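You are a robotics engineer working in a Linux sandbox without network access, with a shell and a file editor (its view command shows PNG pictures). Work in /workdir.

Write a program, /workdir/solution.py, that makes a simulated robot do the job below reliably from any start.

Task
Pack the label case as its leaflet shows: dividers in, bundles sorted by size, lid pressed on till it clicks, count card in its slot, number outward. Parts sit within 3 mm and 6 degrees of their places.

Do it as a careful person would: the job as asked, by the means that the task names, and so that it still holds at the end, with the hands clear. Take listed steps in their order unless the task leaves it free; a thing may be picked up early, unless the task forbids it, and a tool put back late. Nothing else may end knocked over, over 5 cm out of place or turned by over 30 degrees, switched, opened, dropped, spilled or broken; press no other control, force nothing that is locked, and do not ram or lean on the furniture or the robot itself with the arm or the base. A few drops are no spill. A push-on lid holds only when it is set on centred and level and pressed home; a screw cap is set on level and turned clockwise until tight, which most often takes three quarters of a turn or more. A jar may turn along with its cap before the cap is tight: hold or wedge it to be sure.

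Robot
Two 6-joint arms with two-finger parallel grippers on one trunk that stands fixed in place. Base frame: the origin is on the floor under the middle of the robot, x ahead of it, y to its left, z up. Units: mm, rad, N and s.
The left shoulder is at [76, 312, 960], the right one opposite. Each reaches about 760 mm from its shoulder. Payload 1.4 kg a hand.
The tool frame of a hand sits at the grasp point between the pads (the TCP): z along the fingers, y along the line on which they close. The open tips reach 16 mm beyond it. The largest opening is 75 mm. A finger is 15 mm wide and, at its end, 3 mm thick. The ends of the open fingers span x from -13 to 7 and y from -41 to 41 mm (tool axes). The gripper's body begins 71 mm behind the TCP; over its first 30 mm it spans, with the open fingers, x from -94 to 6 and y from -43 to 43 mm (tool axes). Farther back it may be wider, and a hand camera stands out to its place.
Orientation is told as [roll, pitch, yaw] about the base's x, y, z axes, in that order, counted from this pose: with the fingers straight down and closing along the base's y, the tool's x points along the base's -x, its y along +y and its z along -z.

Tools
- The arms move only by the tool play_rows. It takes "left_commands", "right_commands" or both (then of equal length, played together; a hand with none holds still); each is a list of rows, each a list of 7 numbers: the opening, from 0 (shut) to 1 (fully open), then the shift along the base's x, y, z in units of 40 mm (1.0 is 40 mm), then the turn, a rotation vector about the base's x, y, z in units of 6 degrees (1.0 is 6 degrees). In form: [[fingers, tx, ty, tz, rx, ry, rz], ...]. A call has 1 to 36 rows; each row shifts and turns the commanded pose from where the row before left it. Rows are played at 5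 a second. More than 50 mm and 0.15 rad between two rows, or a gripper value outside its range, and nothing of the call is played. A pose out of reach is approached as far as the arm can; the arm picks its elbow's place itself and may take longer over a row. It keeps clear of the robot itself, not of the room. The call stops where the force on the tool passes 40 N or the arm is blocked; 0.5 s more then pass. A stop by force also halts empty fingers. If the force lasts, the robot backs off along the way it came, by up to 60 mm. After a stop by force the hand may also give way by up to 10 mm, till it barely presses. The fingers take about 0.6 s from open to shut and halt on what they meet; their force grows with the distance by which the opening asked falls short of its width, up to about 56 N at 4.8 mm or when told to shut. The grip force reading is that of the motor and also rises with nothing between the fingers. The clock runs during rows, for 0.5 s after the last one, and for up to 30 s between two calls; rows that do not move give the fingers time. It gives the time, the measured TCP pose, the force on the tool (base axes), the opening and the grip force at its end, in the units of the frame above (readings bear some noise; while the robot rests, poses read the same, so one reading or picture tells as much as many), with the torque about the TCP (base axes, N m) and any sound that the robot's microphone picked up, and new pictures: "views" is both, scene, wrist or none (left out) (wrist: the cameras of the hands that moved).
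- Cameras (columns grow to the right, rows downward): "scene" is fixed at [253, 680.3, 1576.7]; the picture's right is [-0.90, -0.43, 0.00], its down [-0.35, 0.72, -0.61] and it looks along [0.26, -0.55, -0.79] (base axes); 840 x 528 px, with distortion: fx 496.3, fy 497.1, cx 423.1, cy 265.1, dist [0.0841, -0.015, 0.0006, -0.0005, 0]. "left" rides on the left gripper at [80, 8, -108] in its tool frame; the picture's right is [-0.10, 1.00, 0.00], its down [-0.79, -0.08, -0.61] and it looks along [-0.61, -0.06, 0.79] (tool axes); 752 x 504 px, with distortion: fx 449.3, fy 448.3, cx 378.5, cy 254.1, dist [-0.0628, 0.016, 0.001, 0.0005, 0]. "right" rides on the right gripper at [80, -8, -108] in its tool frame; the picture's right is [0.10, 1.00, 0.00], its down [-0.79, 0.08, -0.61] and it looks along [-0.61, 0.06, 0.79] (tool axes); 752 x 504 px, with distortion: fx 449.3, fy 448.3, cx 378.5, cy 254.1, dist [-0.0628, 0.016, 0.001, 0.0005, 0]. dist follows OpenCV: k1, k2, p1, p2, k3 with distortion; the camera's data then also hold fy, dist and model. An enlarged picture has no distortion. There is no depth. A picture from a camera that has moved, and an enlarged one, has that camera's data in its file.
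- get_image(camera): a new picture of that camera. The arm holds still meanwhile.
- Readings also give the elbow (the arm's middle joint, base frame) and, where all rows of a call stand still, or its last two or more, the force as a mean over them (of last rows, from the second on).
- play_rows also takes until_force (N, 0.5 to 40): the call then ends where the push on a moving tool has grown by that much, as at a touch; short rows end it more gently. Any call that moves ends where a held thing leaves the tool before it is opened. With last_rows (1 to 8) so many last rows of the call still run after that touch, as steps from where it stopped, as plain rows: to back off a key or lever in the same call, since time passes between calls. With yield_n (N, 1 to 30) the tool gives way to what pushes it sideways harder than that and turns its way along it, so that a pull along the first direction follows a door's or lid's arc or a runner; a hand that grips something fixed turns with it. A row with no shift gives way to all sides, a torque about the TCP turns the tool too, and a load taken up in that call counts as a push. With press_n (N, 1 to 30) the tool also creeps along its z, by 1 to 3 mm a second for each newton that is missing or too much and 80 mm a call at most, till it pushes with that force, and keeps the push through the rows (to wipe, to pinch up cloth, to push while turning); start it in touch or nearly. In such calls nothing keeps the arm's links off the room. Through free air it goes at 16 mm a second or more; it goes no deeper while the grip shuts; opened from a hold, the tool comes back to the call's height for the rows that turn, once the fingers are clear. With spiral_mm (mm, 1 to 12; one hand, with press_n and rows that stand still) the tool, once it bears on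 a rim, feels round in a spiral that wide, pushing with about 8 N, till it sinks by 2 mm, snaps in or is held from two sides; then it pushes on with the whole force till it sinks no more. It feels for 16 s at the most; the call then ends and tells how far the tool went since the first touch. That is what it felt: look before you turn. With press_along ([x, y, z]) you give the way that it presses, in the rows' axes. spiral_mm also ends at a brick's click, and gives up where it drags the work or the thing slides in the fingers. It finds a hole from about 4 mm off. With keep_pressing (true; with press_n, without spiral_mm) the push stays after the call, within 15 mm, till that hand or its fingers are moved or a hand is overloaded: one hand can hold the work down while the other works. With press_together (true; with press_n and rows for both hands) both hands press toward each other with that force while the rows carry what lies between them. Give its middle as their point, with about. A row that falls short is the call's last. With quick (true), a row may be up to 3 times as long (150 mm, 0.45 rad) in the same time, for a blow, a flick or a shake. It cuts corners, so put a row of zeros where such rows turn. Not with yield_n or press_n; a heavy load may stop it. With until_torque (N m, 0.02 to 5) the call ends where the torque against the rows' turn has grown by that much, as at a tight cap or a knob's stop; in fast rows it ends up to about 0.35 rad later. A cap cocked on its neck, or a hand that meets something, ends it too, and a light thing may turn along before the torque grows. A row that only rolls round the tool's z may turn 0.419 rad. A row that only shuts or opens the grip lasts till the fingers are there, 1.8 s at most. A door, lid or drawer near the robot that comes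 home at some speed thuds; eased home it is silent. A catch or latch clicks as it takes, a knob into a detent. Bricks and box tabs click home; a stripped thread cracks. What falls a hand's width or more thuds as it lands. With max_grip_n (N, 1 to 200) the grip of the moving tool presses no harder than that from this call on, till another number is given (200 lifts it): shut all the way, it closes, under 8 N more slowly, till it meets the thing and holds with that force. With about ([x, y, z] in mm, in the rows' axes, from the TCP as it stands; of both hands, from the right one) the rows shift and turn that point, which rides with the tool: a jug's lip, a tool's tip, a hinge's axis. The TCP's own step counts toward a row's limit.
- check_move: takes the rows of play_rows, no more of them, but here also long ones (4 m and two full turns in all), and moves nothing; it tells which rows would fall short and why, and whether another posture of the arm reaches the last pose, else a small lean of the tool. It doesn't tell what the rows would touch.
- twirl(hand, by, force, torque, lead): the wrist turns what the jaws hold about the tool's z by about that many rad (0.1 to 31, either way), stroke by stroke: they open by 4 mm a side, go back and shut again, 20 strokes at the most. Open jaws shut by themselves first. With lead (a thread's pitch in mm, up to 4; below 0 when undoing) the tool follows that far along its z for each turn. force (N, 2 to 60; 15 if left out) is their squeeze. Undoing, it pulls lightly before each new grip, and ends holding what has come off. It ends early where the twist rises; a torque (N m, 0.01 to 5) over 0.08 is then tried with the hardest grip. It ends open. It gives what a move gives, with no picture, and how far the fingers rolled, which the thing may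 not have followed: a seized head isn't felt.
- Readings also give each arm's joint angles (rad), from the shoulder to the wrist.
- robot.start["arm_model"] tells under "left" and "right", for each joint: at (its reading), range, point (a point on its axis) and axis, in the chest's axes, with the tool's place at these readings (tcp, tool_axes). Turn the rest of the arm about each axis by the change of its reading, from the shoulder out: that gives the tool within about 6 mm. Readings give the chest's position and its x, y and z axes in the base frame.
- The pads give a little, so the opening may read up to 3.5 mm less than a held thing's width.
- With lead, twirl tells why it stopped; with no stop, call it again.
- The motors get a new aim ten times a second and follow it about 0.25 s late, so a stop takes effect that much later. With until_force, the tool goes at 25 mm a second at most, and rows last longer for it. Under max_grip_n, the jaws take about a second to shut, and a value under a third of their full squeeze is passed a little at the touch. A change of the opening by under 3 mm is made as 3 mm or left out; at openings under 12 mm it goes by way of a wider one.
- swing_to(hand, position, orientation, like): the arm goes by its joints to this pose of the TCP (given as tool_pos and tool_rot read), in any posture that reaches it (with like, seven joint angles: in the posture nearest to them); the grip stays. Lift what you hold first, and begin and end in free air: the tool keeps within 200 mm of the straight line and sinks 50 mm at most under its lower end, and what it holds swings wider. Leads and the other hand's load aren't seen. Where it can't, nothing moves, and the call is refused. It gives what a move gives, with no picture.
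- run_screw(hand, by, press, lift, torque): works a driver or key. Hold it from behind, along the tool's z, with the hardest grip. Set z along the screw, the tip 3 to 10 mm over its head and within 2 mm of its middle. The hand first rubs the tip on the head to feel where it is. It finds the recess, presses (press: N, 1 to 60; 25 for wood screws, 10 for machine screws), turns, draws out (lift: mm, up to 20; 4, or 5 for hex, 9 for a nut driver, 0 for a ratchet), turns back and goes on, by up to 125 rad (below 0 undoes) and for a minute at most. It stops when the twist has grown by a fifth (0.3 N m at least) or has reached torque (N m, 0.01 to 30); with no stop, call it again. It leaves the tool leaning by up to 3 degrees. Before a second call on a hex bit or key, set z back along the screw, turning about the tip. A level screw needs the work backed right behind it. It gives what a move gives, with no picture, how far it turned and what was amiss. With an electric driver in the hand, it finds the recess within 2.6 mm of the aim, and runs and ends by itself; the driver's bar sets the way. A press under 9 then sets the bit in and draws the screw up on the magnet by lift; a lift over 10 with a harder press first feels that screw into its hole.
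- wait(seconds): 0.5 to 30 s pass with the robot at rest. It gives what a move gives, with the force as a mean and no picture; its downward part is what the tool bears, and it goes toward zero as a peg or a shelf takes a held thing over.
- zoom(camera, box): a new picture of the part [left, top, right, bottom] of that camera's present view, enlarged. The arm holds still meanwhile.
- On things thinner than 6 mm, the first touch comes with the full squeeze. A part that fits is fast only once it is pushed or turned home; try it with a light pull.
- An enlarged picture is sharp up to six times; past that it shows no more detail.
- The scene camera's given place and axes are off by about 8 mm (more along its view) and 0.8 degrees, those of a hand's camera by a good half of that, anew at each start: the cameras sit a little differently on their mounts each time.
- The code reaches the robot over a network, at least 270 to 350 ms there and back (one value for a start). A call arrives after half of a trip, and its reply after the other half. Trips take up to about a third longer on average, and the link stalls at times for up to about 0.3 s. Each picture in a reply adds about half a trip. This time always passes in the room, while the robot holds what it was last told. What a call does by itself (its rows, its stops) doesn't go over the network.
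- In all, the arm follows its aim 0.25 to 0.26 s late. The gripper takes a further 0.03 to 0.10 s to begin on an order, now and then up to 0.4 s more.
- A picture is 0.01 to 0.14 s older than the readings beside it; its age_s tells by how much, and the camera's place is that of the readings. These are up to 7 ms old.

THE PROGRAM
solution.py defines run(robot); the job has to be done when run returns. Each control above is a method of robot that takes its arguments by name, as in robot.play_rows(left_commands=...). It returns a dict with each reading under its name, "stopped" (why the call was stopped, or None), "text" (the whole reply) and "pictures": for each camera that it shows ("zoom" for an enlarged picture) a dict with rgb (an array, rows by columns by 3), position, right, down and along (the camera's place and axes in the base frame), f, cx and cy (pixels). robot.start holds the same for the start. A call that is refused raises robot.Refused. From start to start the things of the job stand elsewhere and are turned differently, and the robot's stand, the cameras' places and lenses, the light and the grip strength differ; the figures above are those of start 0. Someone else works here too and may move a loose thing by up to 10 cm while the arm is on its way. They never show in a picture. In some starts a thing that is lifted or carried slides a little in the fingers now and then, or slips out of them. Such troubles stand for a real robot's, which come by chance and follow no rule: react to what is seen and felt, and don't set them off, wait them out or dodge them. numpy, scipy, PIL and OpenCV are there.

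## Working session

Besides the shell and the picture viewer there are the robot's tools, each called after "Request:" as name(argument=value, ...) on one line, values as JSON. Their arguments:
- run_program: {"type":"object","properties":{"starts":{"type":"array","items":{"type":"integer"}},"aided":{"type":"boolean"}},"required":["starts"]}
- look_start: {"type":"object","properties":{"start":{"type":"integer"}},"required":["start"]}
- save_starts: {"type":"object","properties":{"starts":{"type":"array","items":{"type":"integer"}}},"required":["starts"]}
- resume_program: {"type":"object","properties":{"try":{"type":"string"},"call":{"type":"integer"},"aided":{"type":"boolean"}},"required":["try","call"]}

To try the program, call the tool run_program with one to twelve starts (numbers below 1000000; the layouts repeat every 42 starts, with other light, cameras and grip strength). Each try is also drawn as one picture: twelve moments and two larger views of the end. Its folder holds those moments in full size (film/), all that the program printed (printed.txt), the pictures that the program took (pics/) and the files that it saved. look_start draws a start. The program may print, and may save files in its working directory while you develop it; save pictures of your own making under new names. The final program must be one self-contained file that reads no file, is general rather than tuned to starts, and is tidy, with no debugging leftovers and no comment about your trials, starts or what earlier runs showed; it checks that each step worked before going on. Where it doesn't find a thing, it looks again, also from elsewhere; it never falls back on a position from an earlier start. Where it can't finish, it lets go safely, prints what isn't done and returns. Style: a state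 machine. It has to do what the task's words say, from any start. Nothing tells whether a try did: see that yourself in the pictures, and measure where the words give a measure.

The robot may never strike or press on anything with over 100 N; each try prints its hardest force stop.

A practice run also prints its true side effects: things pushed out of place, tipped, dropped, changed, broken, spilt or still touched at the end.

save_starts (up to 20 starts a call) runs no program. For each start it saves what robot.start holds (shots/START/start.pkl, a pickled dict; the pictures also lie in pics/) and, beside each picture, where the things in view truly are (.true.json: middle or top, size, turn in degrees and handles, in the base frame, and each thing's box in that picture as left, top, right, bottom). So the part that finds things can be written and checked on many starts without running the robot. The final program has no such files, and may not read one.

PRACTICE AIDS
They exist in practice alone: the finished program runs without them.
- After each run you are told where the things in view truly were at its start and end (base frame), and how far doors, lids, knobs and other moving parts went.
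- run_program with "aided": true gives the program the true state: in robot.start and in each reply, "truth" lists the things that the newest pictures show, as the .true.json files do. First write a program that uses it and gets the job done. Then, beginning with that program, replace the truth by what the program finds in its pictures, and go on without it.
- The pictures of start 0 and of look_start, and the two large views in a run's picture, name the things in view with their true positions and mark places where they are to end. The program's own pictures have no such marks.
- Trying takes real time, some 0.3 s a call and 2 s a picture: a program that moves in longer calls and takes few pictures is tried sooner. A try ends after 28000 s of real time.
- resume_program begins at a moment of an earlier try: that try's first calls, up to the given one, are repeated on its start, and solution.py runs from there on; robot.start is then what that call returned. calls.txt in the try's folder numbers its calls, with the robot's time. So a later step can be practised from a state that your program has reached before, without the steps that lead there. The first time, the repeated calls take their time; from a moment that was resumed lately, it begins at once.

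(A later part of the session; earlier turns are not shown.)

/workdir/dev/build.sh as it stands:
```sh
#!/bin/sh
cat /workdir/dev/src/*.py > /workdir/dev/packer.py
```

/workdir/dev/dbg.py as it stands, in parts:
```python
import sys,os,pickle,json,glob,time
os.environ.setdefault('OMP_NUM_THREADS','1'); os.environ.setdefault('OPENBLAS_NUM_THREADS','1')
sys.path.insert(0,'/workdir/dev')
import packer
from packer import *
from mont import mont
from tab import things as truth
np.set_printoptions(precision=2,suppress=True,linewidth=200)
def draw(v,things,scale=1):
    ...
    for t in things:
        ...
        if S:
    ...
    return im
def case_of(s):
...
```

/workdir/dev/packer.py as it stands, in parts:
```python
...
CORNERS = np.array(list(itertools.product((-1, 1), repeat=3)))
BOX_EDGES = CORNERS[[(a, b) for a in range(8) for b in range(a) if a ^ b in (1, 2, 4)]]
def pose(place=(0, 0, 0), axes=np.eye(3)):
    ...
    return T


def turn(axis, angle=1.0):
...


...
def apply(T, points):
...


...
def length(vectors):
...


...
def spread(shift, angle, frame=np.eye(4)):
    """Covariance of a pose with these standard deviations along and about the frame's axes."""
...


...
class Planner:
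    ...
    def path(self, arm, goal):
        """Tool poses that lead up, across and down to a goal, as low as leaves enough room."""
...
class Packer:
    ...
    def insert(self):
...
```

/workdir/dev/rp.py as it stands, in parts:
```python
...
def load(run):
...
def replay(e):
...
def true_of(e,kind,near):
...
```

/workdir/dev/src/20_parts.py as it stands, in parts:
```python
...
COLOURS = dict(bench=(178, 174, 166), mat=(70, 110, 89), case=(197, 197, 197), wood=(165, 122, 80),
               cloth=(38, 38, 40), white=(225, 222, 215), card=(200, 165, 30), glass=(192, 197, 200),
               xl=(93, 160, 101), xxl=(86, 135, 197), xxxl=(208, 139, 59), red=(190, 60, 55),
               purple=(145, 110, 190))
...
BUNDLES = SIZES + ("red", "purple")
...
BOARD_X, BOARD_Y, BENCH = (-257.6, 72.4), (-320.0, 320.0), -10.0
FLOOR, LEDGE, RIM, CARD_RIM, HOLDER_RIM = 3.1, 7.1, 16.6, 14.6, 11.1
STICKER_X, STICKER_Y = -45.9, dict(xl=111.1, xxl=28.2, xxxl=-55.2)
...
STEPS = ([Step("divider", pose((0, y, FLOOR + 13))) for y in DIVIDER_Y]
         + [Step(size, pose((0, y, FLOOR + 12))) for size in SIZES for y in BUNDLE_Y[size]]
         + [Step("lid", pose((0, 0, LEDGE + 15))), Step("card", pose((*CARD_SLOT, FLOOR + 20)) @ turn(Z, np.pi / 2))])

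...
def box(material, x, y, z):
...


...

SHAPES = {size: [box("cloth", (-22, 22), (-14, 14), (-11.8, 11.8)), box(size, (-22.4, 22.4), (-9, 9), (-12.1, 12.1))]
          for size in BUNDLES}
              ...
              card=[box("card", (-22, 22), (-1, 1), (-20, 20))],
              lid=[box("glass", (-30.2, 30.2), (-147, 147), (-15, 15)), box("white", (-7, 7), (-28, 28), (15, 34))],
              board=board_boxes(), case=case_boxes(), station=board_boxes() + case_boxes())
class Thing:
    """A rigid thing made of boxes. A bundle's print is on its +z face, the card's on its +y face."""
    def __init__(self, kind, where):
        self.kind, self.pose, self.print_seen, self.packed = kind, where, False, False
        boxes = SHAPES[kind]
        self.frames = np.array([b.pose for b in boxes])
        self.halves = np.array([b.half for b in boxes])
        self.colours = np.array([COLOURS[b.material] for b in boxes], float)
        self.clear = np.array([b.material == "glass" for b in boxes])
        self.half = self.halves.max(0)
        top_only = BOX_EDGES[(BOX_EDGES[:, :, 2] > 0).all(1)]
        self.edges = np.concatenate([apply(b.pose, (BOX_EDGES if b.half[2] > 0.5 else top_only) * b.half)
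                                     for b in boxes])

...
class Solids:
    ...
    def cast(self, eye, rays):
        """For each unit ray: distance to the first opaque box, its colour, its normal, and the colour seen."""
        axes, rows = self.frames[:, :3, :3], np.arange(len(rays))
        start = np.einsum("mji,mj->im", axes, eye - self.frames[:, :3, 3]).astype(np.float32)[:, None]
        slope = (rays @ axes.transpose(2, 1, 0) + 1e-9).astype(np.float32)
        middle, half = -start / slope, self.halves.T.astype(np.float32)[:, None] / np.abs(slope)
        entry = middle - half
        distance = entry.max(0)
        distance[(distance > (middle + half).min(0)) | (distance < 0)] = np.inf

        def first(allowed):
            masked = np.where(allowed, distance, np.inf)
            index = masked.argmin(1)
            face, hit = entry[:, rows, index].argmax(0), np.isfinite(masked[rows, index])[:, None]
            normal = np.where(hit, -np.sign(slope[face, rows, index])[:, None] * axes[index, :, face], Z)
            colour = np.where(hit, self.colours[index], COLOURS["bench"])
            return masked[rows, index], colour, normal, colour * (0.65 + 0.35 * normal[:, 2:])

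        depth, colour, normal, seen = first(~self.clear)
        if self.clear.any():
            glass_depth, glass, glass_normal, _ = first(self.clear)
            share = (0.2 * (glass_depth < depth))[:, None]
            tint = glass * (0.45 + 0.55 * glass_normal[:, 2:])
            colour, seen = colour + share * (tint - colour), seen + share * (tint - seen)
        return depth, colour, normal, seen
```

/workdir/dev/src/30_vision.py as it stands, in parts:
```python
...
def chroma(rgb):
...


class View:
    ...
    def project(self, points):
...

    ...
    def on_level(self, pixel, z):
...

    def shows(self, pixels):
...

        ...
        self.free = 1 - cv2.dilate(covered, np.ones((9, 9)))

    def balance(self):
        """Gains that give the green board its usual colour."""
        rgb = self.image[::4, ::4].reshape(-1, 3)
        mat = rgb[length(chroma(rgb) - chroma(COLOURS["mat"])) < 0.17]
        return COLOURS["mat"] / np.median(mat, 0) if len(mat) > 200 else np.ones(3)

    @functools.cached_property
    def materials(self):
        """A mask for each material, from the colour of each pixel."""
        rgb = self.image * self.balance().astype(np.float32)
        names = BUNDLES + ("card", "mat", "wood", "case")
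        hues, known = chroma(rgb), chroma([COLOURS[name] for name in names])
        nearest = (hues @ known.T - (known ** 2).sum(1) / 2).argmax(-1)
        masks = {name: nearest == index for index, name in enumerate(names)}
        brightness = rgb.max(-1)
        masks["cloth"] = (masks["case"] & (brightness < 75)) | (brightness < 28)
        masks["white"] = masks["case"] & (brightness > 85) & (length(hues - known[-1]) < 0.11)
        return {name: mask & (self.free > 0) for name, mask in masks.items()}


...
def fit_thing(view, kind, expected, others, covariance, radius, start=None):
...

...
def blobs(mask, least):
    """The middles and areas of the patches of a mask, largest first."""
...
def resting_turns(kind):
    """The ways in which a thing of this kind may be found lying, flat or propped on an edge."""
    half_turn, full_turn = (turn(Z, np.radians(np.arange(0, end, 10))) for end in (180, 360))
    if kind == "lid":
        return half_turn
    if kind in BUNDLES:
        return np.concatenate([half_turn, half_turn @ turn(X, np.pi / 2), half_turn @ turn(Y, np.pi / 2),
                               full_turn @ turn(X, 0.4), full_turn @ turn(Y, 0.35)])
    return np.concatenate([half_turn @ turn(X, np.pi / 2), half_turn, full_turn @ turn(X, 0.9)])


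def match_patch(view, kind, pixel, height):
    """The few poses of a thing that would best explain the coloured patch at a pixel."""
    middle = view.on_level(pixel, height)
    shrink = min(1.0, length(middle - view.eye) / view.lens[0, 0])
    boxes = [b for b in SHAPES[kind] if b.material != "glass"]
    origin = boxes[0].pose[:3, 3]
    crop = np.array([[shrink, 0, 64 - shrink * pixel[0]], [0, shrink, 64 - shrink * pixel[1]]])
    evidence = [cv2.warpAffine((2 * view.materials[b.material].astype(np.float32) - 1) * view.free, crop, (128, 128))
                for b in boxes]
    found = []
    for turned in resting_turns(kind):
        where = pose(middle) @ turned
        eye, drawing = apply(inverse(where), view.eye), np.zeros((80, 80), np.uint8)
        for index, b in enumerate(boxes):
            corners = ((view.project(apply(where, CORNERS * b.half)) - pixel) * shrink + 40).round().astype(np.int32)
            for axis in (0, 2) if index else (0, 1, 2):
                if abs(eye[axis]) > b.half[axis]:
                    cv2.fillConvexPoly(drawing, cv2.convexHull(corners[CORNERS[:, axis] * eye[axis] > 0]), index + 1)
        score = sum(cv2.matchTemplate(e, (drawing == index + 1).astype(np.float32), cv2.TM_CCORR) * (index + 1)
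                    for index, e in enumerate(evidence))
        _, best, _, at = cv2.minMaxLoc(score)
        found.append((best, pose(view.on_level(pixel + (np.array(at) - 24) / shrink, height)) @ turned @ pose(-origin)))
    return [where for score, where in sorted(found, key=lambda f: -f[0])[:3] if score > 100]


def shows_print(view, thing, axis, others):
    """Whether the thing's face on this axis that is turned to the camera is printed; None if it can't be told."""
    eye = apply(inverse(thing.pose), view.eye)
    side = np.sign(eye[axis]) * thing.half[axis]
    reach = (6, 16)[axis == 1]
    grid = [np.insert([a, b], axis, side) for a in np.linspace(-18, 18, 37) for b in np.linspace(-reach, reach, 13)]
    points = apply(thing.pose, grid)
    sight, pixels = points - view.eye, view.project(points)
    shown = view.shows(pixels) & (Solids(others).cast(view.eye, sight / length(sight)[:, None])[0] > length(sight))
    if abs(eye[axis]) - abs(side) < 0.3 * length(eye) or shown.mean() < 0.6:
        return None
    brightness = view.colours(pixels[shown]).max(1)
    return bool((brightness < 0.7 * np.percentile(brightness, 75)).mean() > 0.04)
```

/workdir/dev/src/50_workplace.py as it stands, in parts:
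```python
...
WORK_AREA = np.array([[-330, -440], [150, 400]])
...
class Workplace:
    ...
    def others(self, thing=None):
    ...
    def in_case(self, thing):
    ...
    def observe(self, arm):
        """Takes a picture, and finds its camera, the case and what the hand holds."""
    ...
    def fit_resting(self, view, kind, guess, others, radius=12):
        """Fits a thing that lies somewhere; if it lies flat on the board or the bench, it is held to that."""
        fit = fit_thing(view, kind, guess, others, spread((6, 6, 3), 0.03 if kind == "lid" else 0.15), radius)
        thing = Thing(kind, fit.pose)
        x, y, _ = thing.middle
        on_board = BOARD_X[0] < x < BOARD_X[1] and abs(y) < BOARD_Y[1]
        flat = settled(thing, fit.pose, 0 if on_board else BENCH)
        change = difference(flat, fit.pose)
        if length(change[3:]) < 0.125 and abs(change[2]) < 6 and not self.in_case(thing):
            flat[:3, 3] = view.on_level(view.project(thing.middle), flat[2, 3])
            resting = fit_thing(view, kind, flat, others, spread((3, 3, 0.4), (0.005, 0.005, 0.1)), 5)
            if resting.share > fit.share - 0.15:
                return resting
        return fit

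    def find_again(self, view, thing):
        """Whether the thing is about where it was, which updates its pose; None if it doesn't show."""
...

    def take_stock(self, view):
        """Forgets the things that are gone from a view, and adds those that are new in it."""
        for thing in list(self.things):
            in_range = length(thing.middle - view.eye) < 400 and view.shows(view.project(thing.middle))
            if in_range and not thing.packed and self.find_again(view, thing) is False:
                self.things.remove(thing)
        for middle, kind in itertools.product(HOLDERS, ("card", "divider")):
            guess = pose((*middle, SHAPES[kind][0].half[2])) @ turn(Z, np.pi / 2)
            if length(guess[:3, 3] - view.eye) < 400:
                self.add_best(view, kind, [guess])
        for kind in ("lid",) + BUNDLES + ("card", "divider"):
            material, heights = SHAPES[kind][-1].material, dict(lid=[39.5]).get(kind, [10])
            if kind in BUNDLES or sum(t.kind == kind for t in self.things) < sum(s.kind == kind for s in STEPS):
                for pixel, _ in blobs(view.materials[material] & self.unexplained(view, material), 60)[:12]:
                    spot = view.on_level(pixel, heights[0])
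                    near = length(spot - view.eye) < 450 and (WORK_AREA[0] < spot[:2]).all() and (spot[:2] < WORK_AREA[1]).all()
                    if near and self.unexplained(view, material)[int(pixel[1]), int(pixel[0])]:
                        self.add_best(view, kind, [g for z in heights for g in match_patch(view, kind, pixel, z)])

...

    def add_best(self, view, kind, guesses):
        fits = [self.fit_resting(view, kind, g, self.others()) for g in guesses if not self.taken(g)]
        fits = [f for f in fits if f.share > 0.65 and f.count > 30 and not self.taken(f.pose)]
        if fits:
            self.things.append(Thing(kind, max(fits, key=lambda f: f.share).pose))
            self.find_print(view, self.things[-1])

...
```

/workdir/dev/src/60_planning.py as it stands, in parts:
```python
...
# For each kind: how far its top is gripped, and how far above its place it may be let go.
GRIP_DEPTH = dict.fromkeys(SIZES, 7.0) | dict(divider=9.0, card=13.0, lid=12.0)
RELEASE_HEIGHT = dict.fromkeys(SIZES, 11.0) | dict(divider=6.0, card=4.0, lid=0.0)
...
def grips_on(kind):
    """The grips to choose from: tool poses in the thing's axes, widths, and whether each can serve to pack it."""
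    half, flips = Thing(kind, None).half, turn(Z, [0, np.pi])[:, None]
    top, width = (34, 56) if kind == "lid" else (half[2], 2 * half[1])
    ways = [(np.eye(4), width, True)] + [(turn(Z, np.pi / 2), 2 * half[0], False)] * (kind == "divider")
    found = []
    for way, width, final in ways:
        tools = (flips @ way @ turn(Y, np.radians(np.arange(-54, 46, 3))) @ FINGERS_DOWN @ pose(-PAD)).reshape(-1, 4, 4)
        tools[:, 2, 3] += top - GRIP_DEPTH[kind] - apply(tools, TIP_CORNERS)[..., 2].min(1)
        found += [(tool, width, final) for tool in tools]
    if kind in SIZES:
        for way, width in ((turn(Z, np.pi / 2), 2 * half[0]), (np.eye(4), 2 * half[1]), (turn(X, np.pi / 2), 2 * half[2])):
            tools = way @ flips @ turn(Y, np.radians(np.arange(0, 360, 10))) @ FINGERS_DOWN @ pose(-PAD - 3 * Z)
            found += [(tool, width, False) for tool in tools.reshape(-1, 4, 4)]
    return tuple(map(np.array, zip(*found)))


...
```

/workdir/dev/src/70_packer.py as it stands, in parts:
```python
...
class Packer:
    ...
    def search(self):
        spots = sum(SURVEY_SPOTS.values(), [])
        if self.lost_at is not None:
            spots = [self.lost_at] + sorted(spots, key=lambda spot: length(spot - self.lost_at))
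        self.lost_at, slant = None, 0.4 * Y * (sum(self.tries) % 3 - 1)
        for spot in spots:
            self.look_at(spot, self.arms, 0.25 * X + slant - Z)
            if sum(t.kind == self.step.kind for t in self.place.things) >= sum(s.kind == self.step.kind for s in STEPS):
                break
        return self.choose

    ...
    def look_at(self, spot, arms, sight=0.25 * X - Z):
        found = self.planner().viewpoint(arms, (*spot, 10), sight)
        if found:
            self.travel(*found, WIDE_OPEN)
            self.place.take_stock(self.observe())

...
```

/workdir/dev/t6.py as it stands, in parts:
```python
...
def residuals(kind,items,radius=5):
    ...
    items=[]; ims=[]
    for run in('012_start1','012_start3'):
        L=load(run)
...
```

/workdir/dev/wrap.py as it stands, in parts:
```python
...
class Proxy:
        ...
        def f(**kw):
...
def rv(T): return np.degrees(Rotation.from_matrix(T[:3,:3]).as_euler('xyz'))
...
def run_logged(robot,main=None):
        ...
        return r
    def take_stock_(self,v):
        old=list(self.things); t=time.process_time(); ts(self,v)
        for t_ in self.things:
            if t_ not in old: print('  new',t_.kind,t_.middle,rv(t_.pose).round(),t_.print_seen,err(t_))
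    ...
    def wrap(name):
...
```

View /workdir/pics/m1.png

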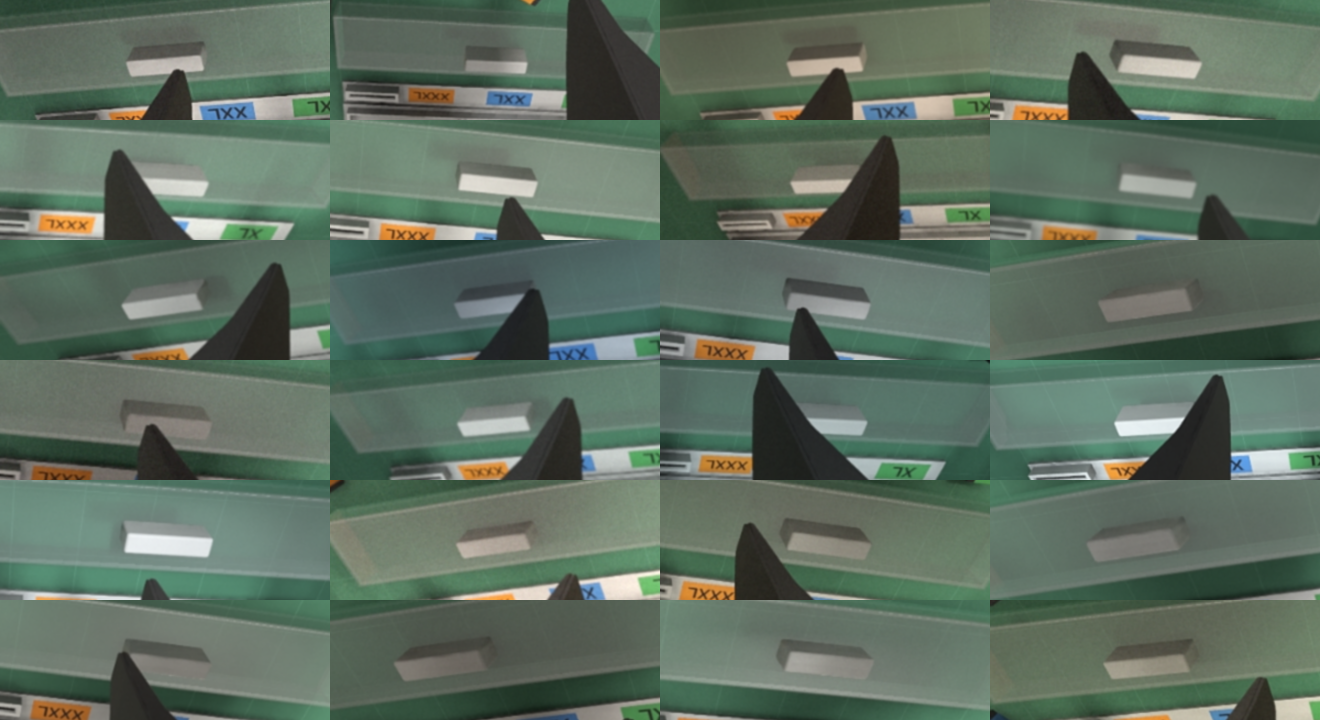

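```bash
cd /workdir; python - <<'EOF'
p='/workdir/dev/src/20_parts.py'; s=open(p).read()
s=s.replace('''lid=[box("glass", (-30.2, 30.2), (-147, 147), (-15, 15)), box("white", (-7, 7), (-28, 28), (15, 34))]''','''lid=[box("glass", (-30.3, 30.3), (-147.3, 147.3), (-12.3, 12.3)),
                   box("case", (-7, 7), (-28, 28), (12.3, 36.2))]''')
s=s.replace("LEDGE + 15","LEDGE + 12.3").replace("colour * (0.65 + 0.35 * normal[:, 2:])","colour * (0.6 + 0.4 * normal[:, 2:])")
s=s.replace('''            share = (0.2 * (glass_depth < depth))[:, None]
            tint = glass * (0.45 + 0.55 * glass_normal[:, 2:])
            colour, seen = colour + share * (tint - colour), seen + share * (tint - seen)
''','''            share = 0.27 * ((glass_depth < depth) & (glass_normal[:, 2] > 0.5))[:, None]
            colour, seen = colour + share * (glass - colour), seen + share * (glass - seen)
''')
s=s.replace("FLOOR, LEDGE, RIM, CARD_RIM, HOLDER_RIM = 3.1, 7.1","FLOOR, LEDGE, RIM, CARD_RIM, HOLDER_RIM = 3.3, 7.1")
open(p,'w').write(s)
p='/workdir/dev/src/30_vision.py'; s=open(p).read()
s=s.replace('''    if kind == "lid":
        return half_turn
''','')
s=s.replace('''    boxes = [b for b in SHAPES[kind] if b.material != "glass"]
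    origin = boxes[0].pose[:3, 3]
''','''    boxes = SHAPES[kind]
''').replace(" @ turned @ pose(-origin)))"," @ turned))")
s=s.replace('''    def balance(self):
        """Gains that give the green board its usual colour."""
        rgb = self.image[::4, ::4].reshape(-1, 3)
        mat = rgb[length(chroma(rgb) - chroma(COLOURS["mat"])) < 0.17]
        return COLOURS["mat"] / np.median(mat, 0) if len(mat) > 200 else np.ones(3)
''','''    @functools.cached_property
    def balanced(self):
        """The picture, tinted so that the green board has its usual colour."""
        rgb = self.image[::4, ::4].reshape(-1, 3)
        mat = rgb[length(chroma(rgb) - chroma(COLOURS["mat"])) < 0.17]
        return self.image * np.float32(COLOURS["mat"] / np.median(mat, 0) if len(mat) > 200 else 1)
''')
s=s.replace('''        rgb = self.image * self.balance().astype(np.float32)
        names = BUNDLES + ("card", "mat", "wood", "case")
''','''        rgb, names = self.balanced, BUNDLES + ("card", "mat", "wood", "case")
''')
s=s.replace('''def shows_print(''','''def match_lid(view, bare):
    """The pose of the lid that would best explain where the bare board looks paler than elsewhere."""
    green, half, cell = chroma(COLOURS["mat"]), SHAPES["lid"][0].half, 3
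    paleness = (np.clip(1 - chroma(view.balanced) @ green / (green @ green), 0, 0.5) - 0.2) * bare * view.free
    grid = np.moveaxis(np.mgrid[-480:300:cell, -480:480:cell, 2 * half[2]:2 * half[2] + 1], 0, -1)[:, :, 0]
    evidence = cv2.remap(paleness.astype(np.float32), view.project(grid).astype(np.float32), None, cv2.INTER_LINEAR)
    found = []
    for turned in turn(Z, np.radians(np.arange(0, 180, 2))):
        drawing = np.zeros((111, 111), np.float32)
        for border, value in ((12, -1), (0, 1)):
            corners = apply(turned, CORNERS * (half + border))[:, 1::-1] / cell + 55
            cv2.fillConvexPoly(drawing, cv2.convexHull(corners.round().astype(np.int32)), value)
        _, best, _, (column, row) = cv2.minMaxLoc(cv2.matchTemplate(evidence, drawing, cv2.TM_CCORR))
        found.append((best, pose(grid[row + 55, column + 55] - half[2] * Z) @ turned))
    return [where for score, where in sorted(found, key=lambda f: -f[0])[:1] if score > 150]


def shows_print(''')
open(p,'w').write(s)
p='/workdir/dev/src/50_workplace.py'; s=open(p).read()
a=s.index('        for kind in ("lid",) + BUNDLES'); b=s.index('    def add_best')
s=s[:a]+'''        for kind in BUNDLES + ("card", "divider"):
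            material = SHAPES[kind][-1].material
            if kind in BUNDLES or kind == sought:
                for pixel, _ in blobs(view.materials[material] & self.unexplained(view, material), 60)[:12]:
                    spot = view.on_level(pixel, 10)
                    near = length(spot - view.eye) < 450 and (np.clip(spot[:2], *WORK_AREA) == spot[:2]).all()
                    if near and self.unexplained(view, material)[int(pixel[1]), int(pixel[0])]:
                        self.add_best(view, kind, match_patch(view, kind, pixel, 10))
        if self.lacks("lid"):
            bare = self.unexplained(view, *set(COLOURS) - {"mat", "wood"}) & ~self.unexplained(view, "mat")
            self.add_best(view, "lid", match_lid(view, bare))

    def lacks(self, kind):
        return sum(t.kind == kind for t in self.things) < sum(step.kind == kind for step in STEPS)

    def unexplained(self, view, *materials):
        """The pixels where nothing known would show one of these materials."""
        mask = np.ones(view.free.shape, np.uint8)
        for thing in self.others():
            for b in SHAPES[thing.kind]:
                if b.material in materials:
                    edges = np.linspace(*np.swapaxes(BOX_EDGES, 0, 1), 2 + int(b.half.max() / 20)).reshape(-1, 3)
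                    pixels = view.project(apply(thing.pose @ b.pose, edges * (b.half + 2)))
                    cv2.fillConvexPoly(mask, cv2.convexHull(np.clip(pixels, -9999, 9999).astype(np.int32)), 0)
        return mask > 0

'''+s[b:]
s=s.replace("def take_stock(self, view):","def take_stock(self, view, sought=None):")
open(p,'w').write(s)
p='/workdir/dev/src/60_planning.py'; s=open(p).read()
s=s.replace('(34, 56) if kind == "lid"','(36.2, 56) if kind == "lid"').replace("lid=12.0","lid=13.0")
open(p,'w').write(s)
p='/workdir/dev/src/70_packer.py'; s=open(p).read()
s=s.replace("if sum(t.kind == self.step.kind for t in self.place.things) >= sum(s.kind == self.step.kind for s in STEPS):","if not self.place.lacks(self.step.kind):")
s=s.replace("self.place.take_stock(self.observe())","self.place.take_stock(self.observe(), self.step and self.step.kind)")
open(p,'w').write(s)
p='/workdir/dev/wrap.py'; s=open(p).read()
s=s.replace("def take_stock_(self,v):","def take_stock_(self,v,*a):").replace("ts(self,v)","ts(self,v,*a)").replace("9.5*Z","12*Z")
open(p,'w').write(s)
EOF
sed -i 's/9.5\*Z/12*Z/' dev/rp.py; sed -i 's/c-9\*Z/c-11.7*Z/' dev/t4.py
sh dev/build.sh; cat > dev/t5.py <<'EOF'
from t6 import *
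B=[];C=[];Dv=[]
for run in('012_start1','012_start3'):
    L=load(run)
    for i in range(7):
        w,a,v=replay(L[i]); t=time.time(); w.take_stock(v)
        print(run,i,[(t.middle,rv(t.pose)[2].round(1),round(w.fit_resting(v,'lid',t.pose,w.others(t)).share,2)) for t in w.things if t.kind=='lid'],'%.1f'%(time.time()-t))
        B+=[(v,t,w.others(t)) for t in w.things if t.kind in BUNDLES and length(t.middle-v.eye)<380 and v.shows(v.project(t.middle))]
residuals('b',B,3)
EOF
python dev/t5.py
```

```text
012_start1 0 [] 1.3
012_start1 1 [(array([-126.44,  -10.87,   12.43]), np.float64(-0.1), 0.9)] 1.2
012_start1 2 [] 2.0
012_start1 3 [(array([-127.25,    0.11,   12.64]), np.float64(0.1), 0.73)] 1.1
012_start1 4 [(array([-127.14,   -0.16,   12.  ]), np.float64(-0.1), 0.67)] 1.2
012_start1 5 [(array([-126.97,   -0.37,   11.93]), np.float64(0.0), 0.66)] 1.0
012_start1 6 [(array([-127.21,   -0.39,   12.65]), np.float64(179.8), 0.77)] 0.6
012_start3 0 [(array([-126.5 ,   -0.39,   11.36]), np.float64(0.2), 0.76)] 0.7
012_start3 1 [] 1.3
012_start3 2 [(array([-127.35,    1.97,   12.05]), np.float64(179.9), 0.64)] 1.6
012_start3 3 [(array([-127.12,    0.22,   12.47]), np.float64(0.2), 0.74)] 1.1
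012_start3 4 [] 1.2
012_start3 5 [(array([-126.96,   -0.29,   11.8 ]), np.float64(0.2), 0.69)] 1.0
012_start3 6 [(array([-127.3 ,   -0.33,   12.74]), np.float64(-0.2), 0.75)] 0.6
b [-22. -14.   0.] n 31 found 0.57 shift [ 0.3 -0.1 -0. ] rms 0.2
b [-22.  14.   0.] n 44 found 0.73 shift [-0.  -0.1  0. ] rms 0.1
b [  0.  -14.  -11.8] n 18 found 0.82 shift [-0.   0.   0.6] rms 0.1
b [  0.  -14.   11.8] n 50 found 0.91 shift [ 0.   0.1 -0.2] rms 0.1
b [ 22. -14.   0.] n 33 found 0.81 shift [ 0.1  0.1 -0. ] rms 0.1
b [  0.   14.  -11.8] n 30 found 0.92 shift [ 0.  -0.1  0.5] rms 0.1
b [ 0.  14.  11.8] n 49 found 0.95 shift [-0.  -0.1 -0.1] rms 0.1
b [22. 14.  0.] n 36 found 0.63 shift [-0. -0.  0.] rms 0.1
b [-22.4  -9.    0. ] n 26 found 0.98 shift [ 0.1  0.1 -0. ] rms 0.1
b [-22.4   0.  -12.1] n 13 found 0.74 shift [ 0. -0. -0.] rms 0.1
b [-22.4   0.   12.1] n 49 found 0.99 shift [-0.1  0.  -0.1] rms 0.1
b [-22.4   9.    0. ] n 26 found 0.96 shift [ 0.1 -0.  -0. ] rms 0.0
b [ 0.  -9.  12.1] n 51 found 1.00 shift [-0.   0.1 -0.1] rms 0.1
b [22.4 -9.   0. ] n 21 found 0.94 shift [-0.1  0.1 -0. ] rms 0.1
b [ 22.4   0.  -12.1] n 9 found 0.88 shift [0.1 0.  0.5] rms 0.1
b [ 0.   9.  12.1] n 49 found 1.00 shift [ 0.  -0.1 -0.1] rms 0.0
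b [22.4  0.  12.1] n 50 found 0.96 shift [ 0.1 -0.  -0.1] rms 0.1
b [22.4  9.   0. ] n 21 found 0.94 shift [-0.1 -0.1 -0. ] rms 0.1
```

```bash
cd /workdir; python - <<'EOF'
p='/workdir/dev/src/20_parts.py'; s=open(p).read()
s=s.replace('(-11.8, 11.8)), box(size, (-22.4, 22.4), (-9, 9), (-12.1, 12.1))','(-11.6, 11.6)), box(size, (-22.5, 22.5), (-9, 9), (-12, 12))')
open(p,'w').write(s)
p='/workdir/dev/src/50_workplace.py'; s=open(p).read()
s=s.replace('''        fit = fit_thing(view, kind, guess, others, spread((6, 6, 3), 0.03 if kind == "lid" else 0.15), radius)
''','''        shift, angle = ((0.8, 2, 2), 0.06) if self.in_case(Thing(kind, guess)) else ((6, 6, 3), 0.15)
        fit = fit_thing(view, kind, guess, others, spread(shift, 0.03 if kind == "lid" else angle, self.case.pose), radius)
''')
open(p,'w').write(s)
EOF
sh dev/build.sh; cat > dev/t5.py <<'EOF'
from rp import *
for run,idx in(('012_start1',range(8,14)),('012_start3',range(8,16))):
    L=load(run)
    for i in idx:
        w,a,v=replay(L[i]); t=w.held or [t for t in w.things if w.in_case(t)][0]; r=None
        if not w.held: t.pose=w.case.pose@STEPS[0].goal; r=w.find_again(v,t)
        print(run,i,L[i]['st'],r,t.middle-true_of(L[i],t.kind,t.middle)-w.case.middle,rv(t.pose))
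EOF
python dev/t5.py; python - <<'EOF'
import sys; sys.path.insert(0,'/workdir/dev')
from dbg import *
import collections
D=collections.defaultdict(list)
for s in range(42): D[int(round(case_of(s)[0,3]-92.6))].append(f'{s}({case_of(s)[1,3]:.0f})')
for k in sorted(D): print(k,*D[k])
EOF
```

```text
012_start1 8 carry None [ 0.29 -0.16  0.23] [  0.02   3.09 179.49]
012_start1 9 insert None [-3.83 -0.4  -1.98] [ -0.18 -10.24 179.98]
012_start1 10 insert None [ 0.4   0.25 -0.98] [  -0.29   -0.18 -179.97]
012_start1 11 insert None [-1.12  0.16 -0.66] [   0.3    -3.52 -179.97]
012_start1 12 verify True [ 0.28  1.02 -1.58] [ 3.82  0.21 -0.24]
012_start1 13 approach True [ 0.37  0.04 -1.87] [-0.57 -0.04  0.56]
012_start3 8 carry None [-2.99  0.11  0.06] [-0.92 -0.17  0.7 ]
012_start3 9 insert None [-0.12  0.09  1.01] [-0.05 -4.85  0.47]
012_start3 10 insert None [-2.2  -0.13 -0.79] [0.19 0.38 0.14]
012_start3 11 verify True [-0.64 -0.33 -1.61] [ 0.19 -0.87  0.36]
012_start3 12 approach True [-0.82 -0.2  -1.52] [-0.57 -1.14  0.61]
012_start3 13 approach False [-0.55 -0.2  -0.7 ] [0.   0.   0.11]
012_start3 14 approach True [-0.87 -0.01 -1.49] [ 0.1  -1.29  0.58]
012_start3 15 carry None [ 4.22  0.62 -2.31] [-0.26  2.04  0.8 ]
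385 14(50) 18(50) 22(50) 24(0) 27(50) 29(0)
435 1(50) 4(50) 7(-50) 9(50) 10(-50) 13(0) 16(-100) 17(50) 23(50) 26(0) 41(-50)
485 6(50) 11(0) 15(50) 19(-100) 20(100) 21(100) 28(50) 31(50) 36(-100) 38(100)
535 0(0) 2(-100) 3(50) 8(50) 25(-50) 30(-100) 32(-100) 33(0) 34(100) 35(-100) 37(0) 39(50) 40(50)
585 5(100) 12(50)
```

Request:
run_program(starts=[1,3], aided=true)

```text
start 1: the program ran to its end; ended at 481 s after 328 calls; force stops 0; side effects: none; picture: runs/013_start1/film.png
truly, at the start (base frame, mm): divider middle [550.0, 295.0, 753.0], turned 0.0 degrees; divider middle [495.0, 295.0, 753.0], turned 0.0 degrees; xxl label bundle middle [342.0, 333.0, 752.0], turned 125.0 degrees; xxxl label bundle middle [351.0, 268.0, 752.0], turned -110.0 degrees; xl label bundle middle [308.0, 155.0, 752.0], turned -85.0 degrees; xxxl label bundle middle [272.0, 104.0, 752.0], turned -95.0 degrees; xxxl label bundle middle [316.0, -70.0, 752.0], turned -129.0 degrees; xxl label bundle middle [308.0, -125.0, 752.0], turned -99.0 degrees; xl label bundle middle [353.0, -269.0, 752.0], turned -135.0 degrees; xxxl label bundle middle [398.0, -144.0, 752.0], turned 76.0 degrees; xxl label bundle middle [476.0, -234.0, 752.0], turned -32.0 degrees; count card middle [440.0, 295.0, 760.0], turned -90.0 degrees; case lid middle [400.0, 50.0, 764.0], turned -90.0 degrees; l label bundle middle [308.0, 15.0, 752.0], turned -94.0 degrees; green work board middle [435.0, 50.0, 740.0], turned -90.0 degrees; label case middle [513.0, 50.0, 748.0], turned -90.0 degrees
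truly, at the end (base frame, mm): divider middle [528.0, 30.0, 757.0], turned 90.0 degrees; divider middle [531.0, 120.0, 753.0], turned -159.0 degrees; xxl label bundle middle [525.0, 104.0, 764.0], turned 92.0 degrees; xl label bundle middle [528.0, 147.0, 756.0], turned -90.0 degrees; xl label bundle middle [527.0, 175.0, 756.0], turned -90.0 degrees; xxxl label bundle middle [398.0, -144.0, 752.0], turned 76.0 degrees; xxl label bundle middle [476.0, -234.0, 752.0], turned -32.0 degrees; count card middle [440.0, 295.0, 760.0], turned -90.0 degrees; case lid middle [400.0, 50.0, 764.0], turned -90.0 degrees; small square tray middle [370.0, -440.0, 741.0], turned -90.0 degrees; spare label bundle middle [335.0, -328.0, 742.0], turned -84.0 degrees; thread reel middle [415.0, -330.0, 757.0], turned 90.0 degrees; square mast middle [547.0, 710.0, 840.0], turned -90.0 degrees; folded yellow t-shirt middle [575.0, -399.0, 761.0], turned -89.0 degrees; folded yellow t-shirt middle [585.0, -395.0, 740.0], turned -91.0 degrees; mast block middle [547.0, 710.0, 750.0], turned -90.0 degrees
Not done: xxl, xxl, xxl, xxxl, xxxl, xxxl, xxxl, lid, card [6, 1, 1, 1, 9, 0, 0, 0, 0, 0, 0, 0, 0]

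start 3: the program ran to its end; ended at 410 s after 193 calls; force stops 0; side effects: none; picture: runs/013_start3/film.png
truly, at the start (base frame, mm): divider middle [650.0, 295.0, 753.0], turned 0.0 degrees; divider middle [595.0, 295.0, 753.0], turned 0.0 degrees; xxl label bundle middle [440.0, 295.0, 752.0], turned -92.0 degrees; xxxl label bundle middle [402.0, 225.0, 752.0], turned -83.0 degrees; xl label bundle middle [408.0, 155.0, 752.0], turned -85.0 degrees; xxxl label bundle middle [415.0, 101.0, 752.0], turned -70.0 degrees; xxxl label bundle middle [393.0, -95.0, 752.0], turned 158.0 degrees; xxl label bundle middle [431.0, -166.0, 752.0], turned -92.0 degrees; xl label bundle middle [371.0, -239.0, 752.0], turned -19.0 degrees; xxxl label bundle middle [513.0, -202.0, 752.0], turned 83.0 degrees; xxl label bundle middle [588.0, -185.0, 752.0], turned 35.0 degrees; count card middle [540.0, 295.0, 760.0], turned -90.0 degrees; case lid middle [500.0, 50.0, 764.0], turned -90.0 degrees; l label bundle middle [408.0, 15.0, 752.0], turned -94.0 degrees; green work board middle [535.0, 50.0, 740.0], turned -90.0 degrees; spare label bundle middle [435.0, -328.0, 742.0], turned -84.0 degrees
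truly, at the end (base frame, mm): divider middle [594.0, 138.0, 757.0], turned -89.0 degrees; divider middle [633.0, 130.0, 764.0], turned -89.0 degrees; xxl label bundle middle [440.0, 295.0, 752.0], turned -92.0 degrees; xxxl label bundle middle [402.0, 225.0, 752.0], turned -83.0 degrees; xl label bundle middle [408.0, 155.0, 752.0], turned -85.0 degrees; xxxl label bundle middle [415.0, 101.0, 752.0], turned -70.0 degrees; xxxl label bundle middle [393.0, -95.0, 752.0], turned 158.0 degrees; xxl label bundle middle [431.0, -166.0, 752.0], turned -92.0 degrees; xl label bundle middle [371.0, -239.0, 752.0], turned -19.0 degrees; xxxl label bundle middle [513.0, -202.0, 752.0], turned 83.0 degrees; xxl label bundle middle [588.0, -185.0, 752.0], turned 35.0 degrees; count card middle [540.0, 295.0, 760.0], turned -90.0 degrees; case lid middle [500.0, 50.0, 764.0], turned -90.0 degrees; small square tray middle [470.0, -440.0, 741.0], turned -90.0 degrees; spare label bundle middle [435.0, -328.0, 742.0], turned -84.0 degrees; thread reel middle [515.0, -330.0, 757.0], turned 90.0 degrees
Not done: divider, xl, xl, xxl, xxl, xxl, xxxl, xxxl, xxxl, xxxl, lid, card [5, 9, 0, 0, 0, 0, 0, 0, 0, 0, 0, 0, 0]
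```

```bash
cd /workdir; cat > dev/sh.sh <<'EOF'
#!/bin/sh
# compact view of a run log
grep -v '^   #' /workdir/runs/$1/out.txt | grep -v '^== \(carry\|grasp\|approach\|choose\|verify\|insert\|release\)' | sed -E 's/tool \[[^]]*\] //; s/ +/ /g; s/\[ /[/g; s/([0-9]\.[0-9])[0-9]([] ])/\1\2/g' | cut -c1-170
EOF
sh dev/sh.sh 013_start1 | grep -n 'PLAN\|again' | head -24; sh dev/sh.sh 013_start1 | awk '/PLAN step 2/{p=1} p' | head -36
```

```text
25:PLAN step 0 divider at [-33. 245. 13.] left w 3.0 gap 7.0 final True cost 0.8 grip [0. -9. 180.] skew 0 target [-0. 77. 16.] [0. 0. 180.]
27: again divider True 0.85/75 at [-32.7 246.3 12.9] [0. -0. 90.] moved [-0.2 1.3 -0.0] [0. 0.2 -0.4] ERR [-0.2 1.3 -0.1]
85: again divider True 0.64/47 at [1.3 76.4 15.8] [-1. -0. 0.] moved [-0.0 -0.2 -0.4] [-1.3 -0.2 0.1] ERR [-8. -0.5 -9.1]
86:PLAN step 1 divider at [23. 245. 13.] left w 3.0 gap 7.0 final True cost 0.9 grip [0. -18. 180.] skew 0 target [0. -20. 16.] [0. 0. 180.]
88: again divider True 0.82/77 at [22.3 246.6 12.9] [0. -0. 90.] moved [-0.2 1.5 -0.1] [0. 0.2 -0.5] ERR [-0. 1.6 -0.1]
95: again divider True 0.80/50 at [1.4 -19.6 15.3] [-1. 0. -0.] moved [-0.0 0.0 -0.9] [-1.1 0.2 -0.3] ERR [1. 0.4 -1.6]
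96:PLAN step 2 xl at [-220. 105. 12.] left w 28.0 gap 7.0 final True cost 1.1 grip [0. -6. 0.] skew 0 target [-0. 97. 15.] [0. 0. -0.]
98: again xl True 0.99/116 at [-219.4 105.0 11.6] [0. -0. 5.] moved [0.1 -0.0 -0.2] [0. -0.1 0.1] ERR [0.2 0.1 -0.3]
110: again xl True 0.90/92 at [0.8 95.6 15.2] [-1. -0. -0.] moved [0.0 -0.9 -0.0] [-0.5 -0.2 -0.3] ERR [0.4 -0.4 -0.7]
111:PLAN step 3 xl at [-174. -319. 12.] left w 28.0 gap 7.0 final True cost 2.2 grip [0. -42. 0.] skew 0 target [-0. 125. 15.] [0. 0. -0.]
113: again xl True 0.89/122 at [-171.1 -320.4 11.4] [0. -0. -45.] moved [3.3 -1.5 -0.5] [-0.2 -0.4 -0.3] ERR [3.4 -1.4 -0.5]
127: again xl True 0.71/63 at [1.1 124.1 14.7] [0. -1. -0.] moved [-0.1 -1.1 -0.5] [0.3 -0.9 -0.1] ERR [1.7 0.1 -1.3]
128:PLAN step 4 xxl at [-186. 283. 12.] left w 28.0 gap 7.0 final True cost 1.2 grip [0. -12. 0.] skew 0 target [0. 57. 15.] [0. 0. -0.]
130: again xxl True 0.94/118 at [-185.3 283.2 11.6] [0. -0. 35.] moved [0.2 0.1 -0.3] [0.1 -0.1 -0. ] ERR [0.2 0.3 -0.4]
165: again xxl False 0.39/115 at [1.2 57.1 15.3 ] [0. 0. 0.] moved [0. 0. 0.] [0. 0. 0.] ERR [3.9 3.2 -8.7]
169:PLAN step 4 xxl at [9. 58. 12.] left w 28.0 gap 7.0 final True cost inf grip [0. -54. 0.] skew 0 target [0. 57. 15.] [0. 0. 0.]
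172: again xxl False 0.09/34 at [8.4 56.6 12.5 ] [-11. 26. 176.] moved [0. 0. 0.] [0. 0. 0.] ERR [11. 2.6 -11.5]
177:PLAN step 4 xxl at [9. 59. 13.] left w 28.0 gap 7.0 final True cost inf grip [0. -54. 0.] skew 0 target [-0. 57. 15.] [0. 0. -0.]
180: again xxl False 0.10/58 at [8.7 58.5 12.7] [-12. 24. 176.] moved [0. 0. 0.] [0. 0. 0.] ERR [11.3 4.5 -11.2]
182:PLAN step 4 xxl at [9. 46. 11.] left w 28.0 gap 3.5 final True cost 2.0 grip [0. -9. 180.] skew 0 target [0. 57. 15.] [0. 0. 180.]
184: again xxl False 0.09/87 at [9.8 46.8 11.1] [-5. 23. -178.] moved [0. 0. 0.] [0. 0. 0.] ERR [12.4 -7.2 -12.9]
188:PLAN step 4 xxl at [7. 58. 14.] left w 28.0 gap 7.0 final True cost inf grip [0. -54. 0.] skew 0 target [0. 57. 15.] [0. 0. 0.]
191: again xxl False 0.12/33 at [7.2 56.5 13.7] [-11. 25. 176.] moved [0. 0. 0.] [0. 0. 0.] ERR [9.8 2.5 -10.3]
196:PLAN step 4 xxl at [10. 59. 12.] left w 28.0 gap 7.0 final True cost inf grip [0. -54. 0.] skew 0 target [0. 57. 15.] [0. 0. 0.]
PLAN step 2 xl at [-220. 105. 12.] left w 28.0 gap 7.0 final True cost 1.1 grip [0. -6. 0.] skew 0 target [-0. 97. 15.] [0. 0. -0.]
 L67 #155 case [0.0 -0.3 ] -0.1 b1.00/160 c0.72/110
 again xl True 0.99/116 at [-219.4 105.0 11.6] [0. -0. 5.] moved [0.1 -0.0 -0.2] [0. -0.1 0.1] ERR [0.2 0.1 -0.3]
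 L68 #161 case [1.2 -0.2] 0.1 b0.97/99 c0.88/177 h0.99/117 off [-1.4 -2.9 31.8 ] [0.3 -0.3 0.2] slide [0. 0.0 -0.0] -0.5 ERR [2.2 -0.2 -1.9]
 L69 #163 case [1.1 -0.2] 0.1 b0.97/100 c0.87/174 h0.94/117 off [0.0 2.0 29.9] [0.1 0.0 -0.1] slide [0.0 0.0 -0.1] -0.5 ERR [1.6 -0.3 -1.7]
 L70 #165 case [1.2 -0.2] 0.1 b1.00/82 c0.85/182 h0.93/117 off [0.2 3.4 20.1] [0.1 0.2 -0.1] slide [-0.0 0.0 -0.0] -0.5 ERR [1.9 0.2 -1.6]
 L71 #167 case [1.2 -0.3] 0.1 b0.99/84 c0.84/182 h0.94/117 off [0.4 2.6 15.4] [-0.0 0. -0.0] slide [-0.0 0.0 -0.0] -0.5 ERR [2. -0.7 -1.3]
 L72 #169 case [1.2 -0.3] 0.1 b0.97/73 c0.87/178 h0.92/117 off [1.3 0.4 17.5] [-0.1 -0.1 -0.0] slide [0.0 0.0 -0.1] -0.5 ERR [2. 0.1 -1.2]
 L73 #171 case [1.2 -0.3] 0.1 b1.00/75 c0.87/183 h0.94/117 off [0.8 -1.5 18.2] [-0.1 0.0 -0.1 ] slide [-0.0 0.0 -0.0] -0.5 ERR [1.5 0.1 -1.4]
 L74 #173 case [1.4 -0.1] 0.1 b1.00/74 c0.83/193 h0.83/117 off [-1.2 -1.1 14.5] [-0.1 0.3 0.1] slide [-0.0 0.0 0.0] -0.5 ERR [1.6 -0.4 -1.2]
 L75 #175 case [1.3 -0.2] 0.1 b1.00/80 c0.85/189 h0.87/117 off [-0.8 -0.1 16.2] [0.2 0.0 0.2] slide [0. 0.0 -0.0] -0.5 ERR [1.9 -0.4 -1.5]
 L76 #177 case [1.4 -0.1] 0.1 b1.00/73 c0.86/184 h0.88/117 off [0.7 -0.1 12.9] [0.1 -0.3 -0.2] slide [-0.0 0.0 -0.0] -0.5 ERR [1.6 -0.3 -1.7]
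 L77 #179 case [1.4 -0.0] 0.1 b1.00/67 c0.78/213 h0.92/102 off [-0.4 -0.3 9.6] [-0.1 0.0 -0.2] slide [-0.1 0.0 0.1] -0.7 ERR [2.5 -0.5 -2. ]
 L78 #183 case [0.8 -0.3] 0.0 b0.95/151 c0.80/164
 again xl True 0.90/92 at [0.8 95.6 15.2] [-1. -0. -0.] moved [0.0 -0.9 -0.0] [-0.5 -0.2 -0.3] ERR [0.4 -0.4 -0.7]
PLAN step 3 xl at [-174. -319. 12.] left w 28.0 gap 7.0 final True cost 2.2 grip [0. -42. 0.] skew 0 target [-0. 125. 15.] [0. 0. -0.]
 L79 #185 case [0.8 -0.3] 0.0 b0.96/56 c0.00/0
 again xl True 0.89/122 at [-171.1 -320.4 11.4] [0. -0. -45.] moved [3.3 -1.5 -0.5] [-0.2 -0.4 -0.3] ERR [3.4 -1.4 -0.5]
 L80 #192 case [1.6 -0.0] 0.1 b0.96/84 c0.90/89 h0.87/104 off [-0.3 -0.3 35.4] [-0.1 0.4 0.6] slide [-0.2 0.0 0.2 ] 0.4 ERR [2.6 0. -1.3]
 L81 #194 case [1.8 -0.0] 0.1 b0.96/85 c0.89/114 h0.84/102 off [-0.5 -0.5 29.2] [-0.1 0.0 -0.1] slide [-0.2 0.0 0.2] 0.1 ERR [2.6 -0.1 -0.5]
 L82 #196 case [1.7 -0.0] 0.1 b0.94/88 c0.92/111 h0.85/103 off [0.1 2.4 29.1 ] [-0.0 -0.0 -0.1] slide [-0.1 0.0 0.1] 0.0 ERR [2.2 -0.2 -0.6]
 L83 #198 case [1.4 -0.2] 0.1 b0.93/90 c0.73/134 h0.87/100 off [0.9 2.5 22.5] [-0.0 -0.2 -0.1] slide [-0.1 0.0 0.2] -0.0 ERR [1.7 -0.3 -1.2]
 L84 #200 case [0.9 -0.2] 0.0 b1.00/79 c0.88/152 h0.82/100 off [-0.6 2.2 13.6] [-0.0 -4.4 0.2] slide [1.5 0.0 0.5] -4.5 ERR [0.9 -0.6 -2.1]
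 L85 #202 case [1.7 -0.1] 0.1 b0.97/88 c0.88/145 h0.83/99 off [0.6 -1.3 18.8] [0.3 4.3 -0.3] slide [-0.3 0.0 0.1] 0.4 ERR [2.6 -0.1 -0.9]
 L86 #204 case [0.9 -0.3] 0.0 b1.00/80 c0.81/170 h0.90/87 off [-1.6 1.5 13.1 ] [-0.1 -2.1 0.3] slide [1.0 0.0 0.0] -2.7 ERR [0.8 -0.4 -1.6]
 L87 #206 case [1.6 -0.2] 0.1 b0.97/86 c0.88/139 h0.84/100 off [3.0 -0.7 19.8] [-0.0 1.8 0.0] slide [-0.2 0.0 0.2] -0.0 ERR [2. 0.4 -0.9]
 L88 #208 case [1.1 -0.2] 0.0 b0.99/79 c0.74/195 h0.93/86 off [-3.5 0.5 13.4 ] [-0.1 0.2 -0.0] slide [0.1 0.0 0.0] -0.6 ERR [2. -0.3 -1.3]
 L89 #210 case [2.0 -0.1] 0.2 b0.93/88 c0.88/153 h0.88/98 off [1.2 -1.1 18.0] [-0.0 0.3 -0.0] slide [-0.2 0.0 0.3 ] 0.1 ERR [2.4 0.1 -0.7]
 L90 #212 case [1.3 -0.1] 0.0 b1.00/71 c0.85/175 h0.95/87 off [0.0 -0.8 11.7] [-0. -0.6 -0.0] slide [0.1 0.0 0.1] -0.6 ERR [1.9 0.4 -0.9]
 L91 #214 case [1.3 -0.0] 0.0 b1.00/71 c0.84/186 h0.96/79 off [0.5 -0.8 9.3] [-0.0 0.2 -0.0] slide [-0.3 0.0 0.3] -0.0 ERR [2.4 0.5 -1.4]
 L92 #218 case [1.3 -0.0] 0.0 b0.98/83 c0.81/47
 again xl True 0.71/63 at [1.1 124.1 14.7] [0. -1. -0.] moved [-0.1 -1.1 -0.5] [0.3 -0.9 -0.1] ERR [1.7 0.1 -1.3]
PLAN step 4 xxl at [-186. 283. 12.] left w 28.0 gap 7.0 final True cost 1.2 grip [0. -12. 0.] skew 0 target [0. 57. 15.] [0. 0. -0.]
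 L93 #220 case [1.3 -0.0] 0.0 b1.00/178 c0.72/29
 again xxl True 0.94/118 at [-185.3 283.2 11.6] [0. -0. 35.] moved [0.2 0.1 -0.3] [0.1 -0.1 -0. ] ERR [0.2 0.3 -0.4]
 L94 #226 case [1.5 0.3 ] 0.0 b1.00/51 c0.81/188 h0.96/120 off [0.5 -0.7 33.3] [-0.1 -0.9 0.0] slide [-0.8 0.0 0.5] -0.8 ERR [2.7 0.2 -1.3]
```

```bash
cd /workdir; python dev/rp.py 013_start3 c 7 8 9 11; sh dev/sh.sh 013_start3 | awk '/PLAN step 0/{p=1} p' | head -12
```

```text
PLAN step 0 divider at [-32. 245. 13.] left w 3.0 gap 3.5 final True cost 4.1 grip [0. -33. 0.] skew 11 target [-0. 77. 16.] [0. 0. 0.]
 L14 #34 case [-0.9 0.3] 0.2 b0.86/311 c0.00/0
 again divider True 0.83/36 at [-32.9 242.4 13.2] [0. -0. 89.] moved [-0.7 -2.4 0.2] [0.4 0.1 -0.3] ERR [-0.4 -2.6 0.3]
 L15 #40 case [1.5 -0.2] 0.2 b0.93/88 c0.98/125 h0.68/37 off [-1.4 6.6 35.1] [-0.4 0.2 0.8] slide [-0.4 0.0 -0.2] 0.2 ERR [1.4 -0.7 0.5]
 L16 #42 case [1.9 -0.0] 0.2 b1.00/76 c0.92/192 h0.50/40 off [-3.0 -1.8 13.8] [-0.2 1.1 -0.4] slide [2.2 0.0 0.4] 1.0 ERR [0.2 -0.1 -1.9]
 L17 #44 case [2.0 0.0] 0.2 b0.99/77 c0.91/192 h0.35/34 off [-0.4 -0.3 12.2] [0.1 -0.1 0.0] slide [2.2 0.0 0.4] 1.0 ERR [-0.1 -0.5 -1.4]
 L18 #46 case [1.9 0.1] 0.2 b0.99/77 c0.96/153 h0.47/34 off [4.5 -0.8 19.7] [0.2 -8.0 0.4] slide [-1.8 0.0 0.3] -6.6 ERR [2.8 0.1 0.1]
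 L19 #48 case [1.9 0.1] 0.2 b0.00/82 c0.04/224 c0.10/233 h0.35/34 off [-9.9 2.9 15.7 ] [0.3 0.8 -0.0] slide [-1.8 0.0 0.3] -6.6 ERR [-24.7 9.9 -33. ]
 L20 #50 case [1.9 0.1] 0.2 b0.04/75 c0.11/106 c0.46/171 c0.11/163 c0.15/198 h0.24/38 off [8.4 -2.5 30.3] [-1.1 -3.5 -0.0] slide [-1.8 0.0 0.3] -6.6 ERR [-5.3 4.4 -2.3]
 L21 #52 case [1.9 0.1] 0.2 b0.00/82 c0.03/242 c0.08/239 h0.42/31 off [-14.2 3.8 9.3] [0.2 1.4 -0.2] slide [-1.8 -0.0 -0.0] -7.2 ERR [-22. 8.8 -32.4]
 L22 #54 case [1.9 0.1] 0.2 b0.00/71 c0.11/98 c0.07/217 c0.60/215 h0.24/37 off [16.1 -4.4 32.1] [-1.6 -5.8 0.1 ] slide [-1.8 -0.0 -0.0] -7.2 ERR [17.3 -4.5 29.5]
 L23 #56 case [1.9 0.1] 0.2 b0.48/69 c0.05/251 h0.33/9 off [-19.4 7.0 -16.1] [0.9 3.1 0.0] slide [-1.8 -0.0 -0.0] -7.2 ERR [-19.2 8. -34.8]
```

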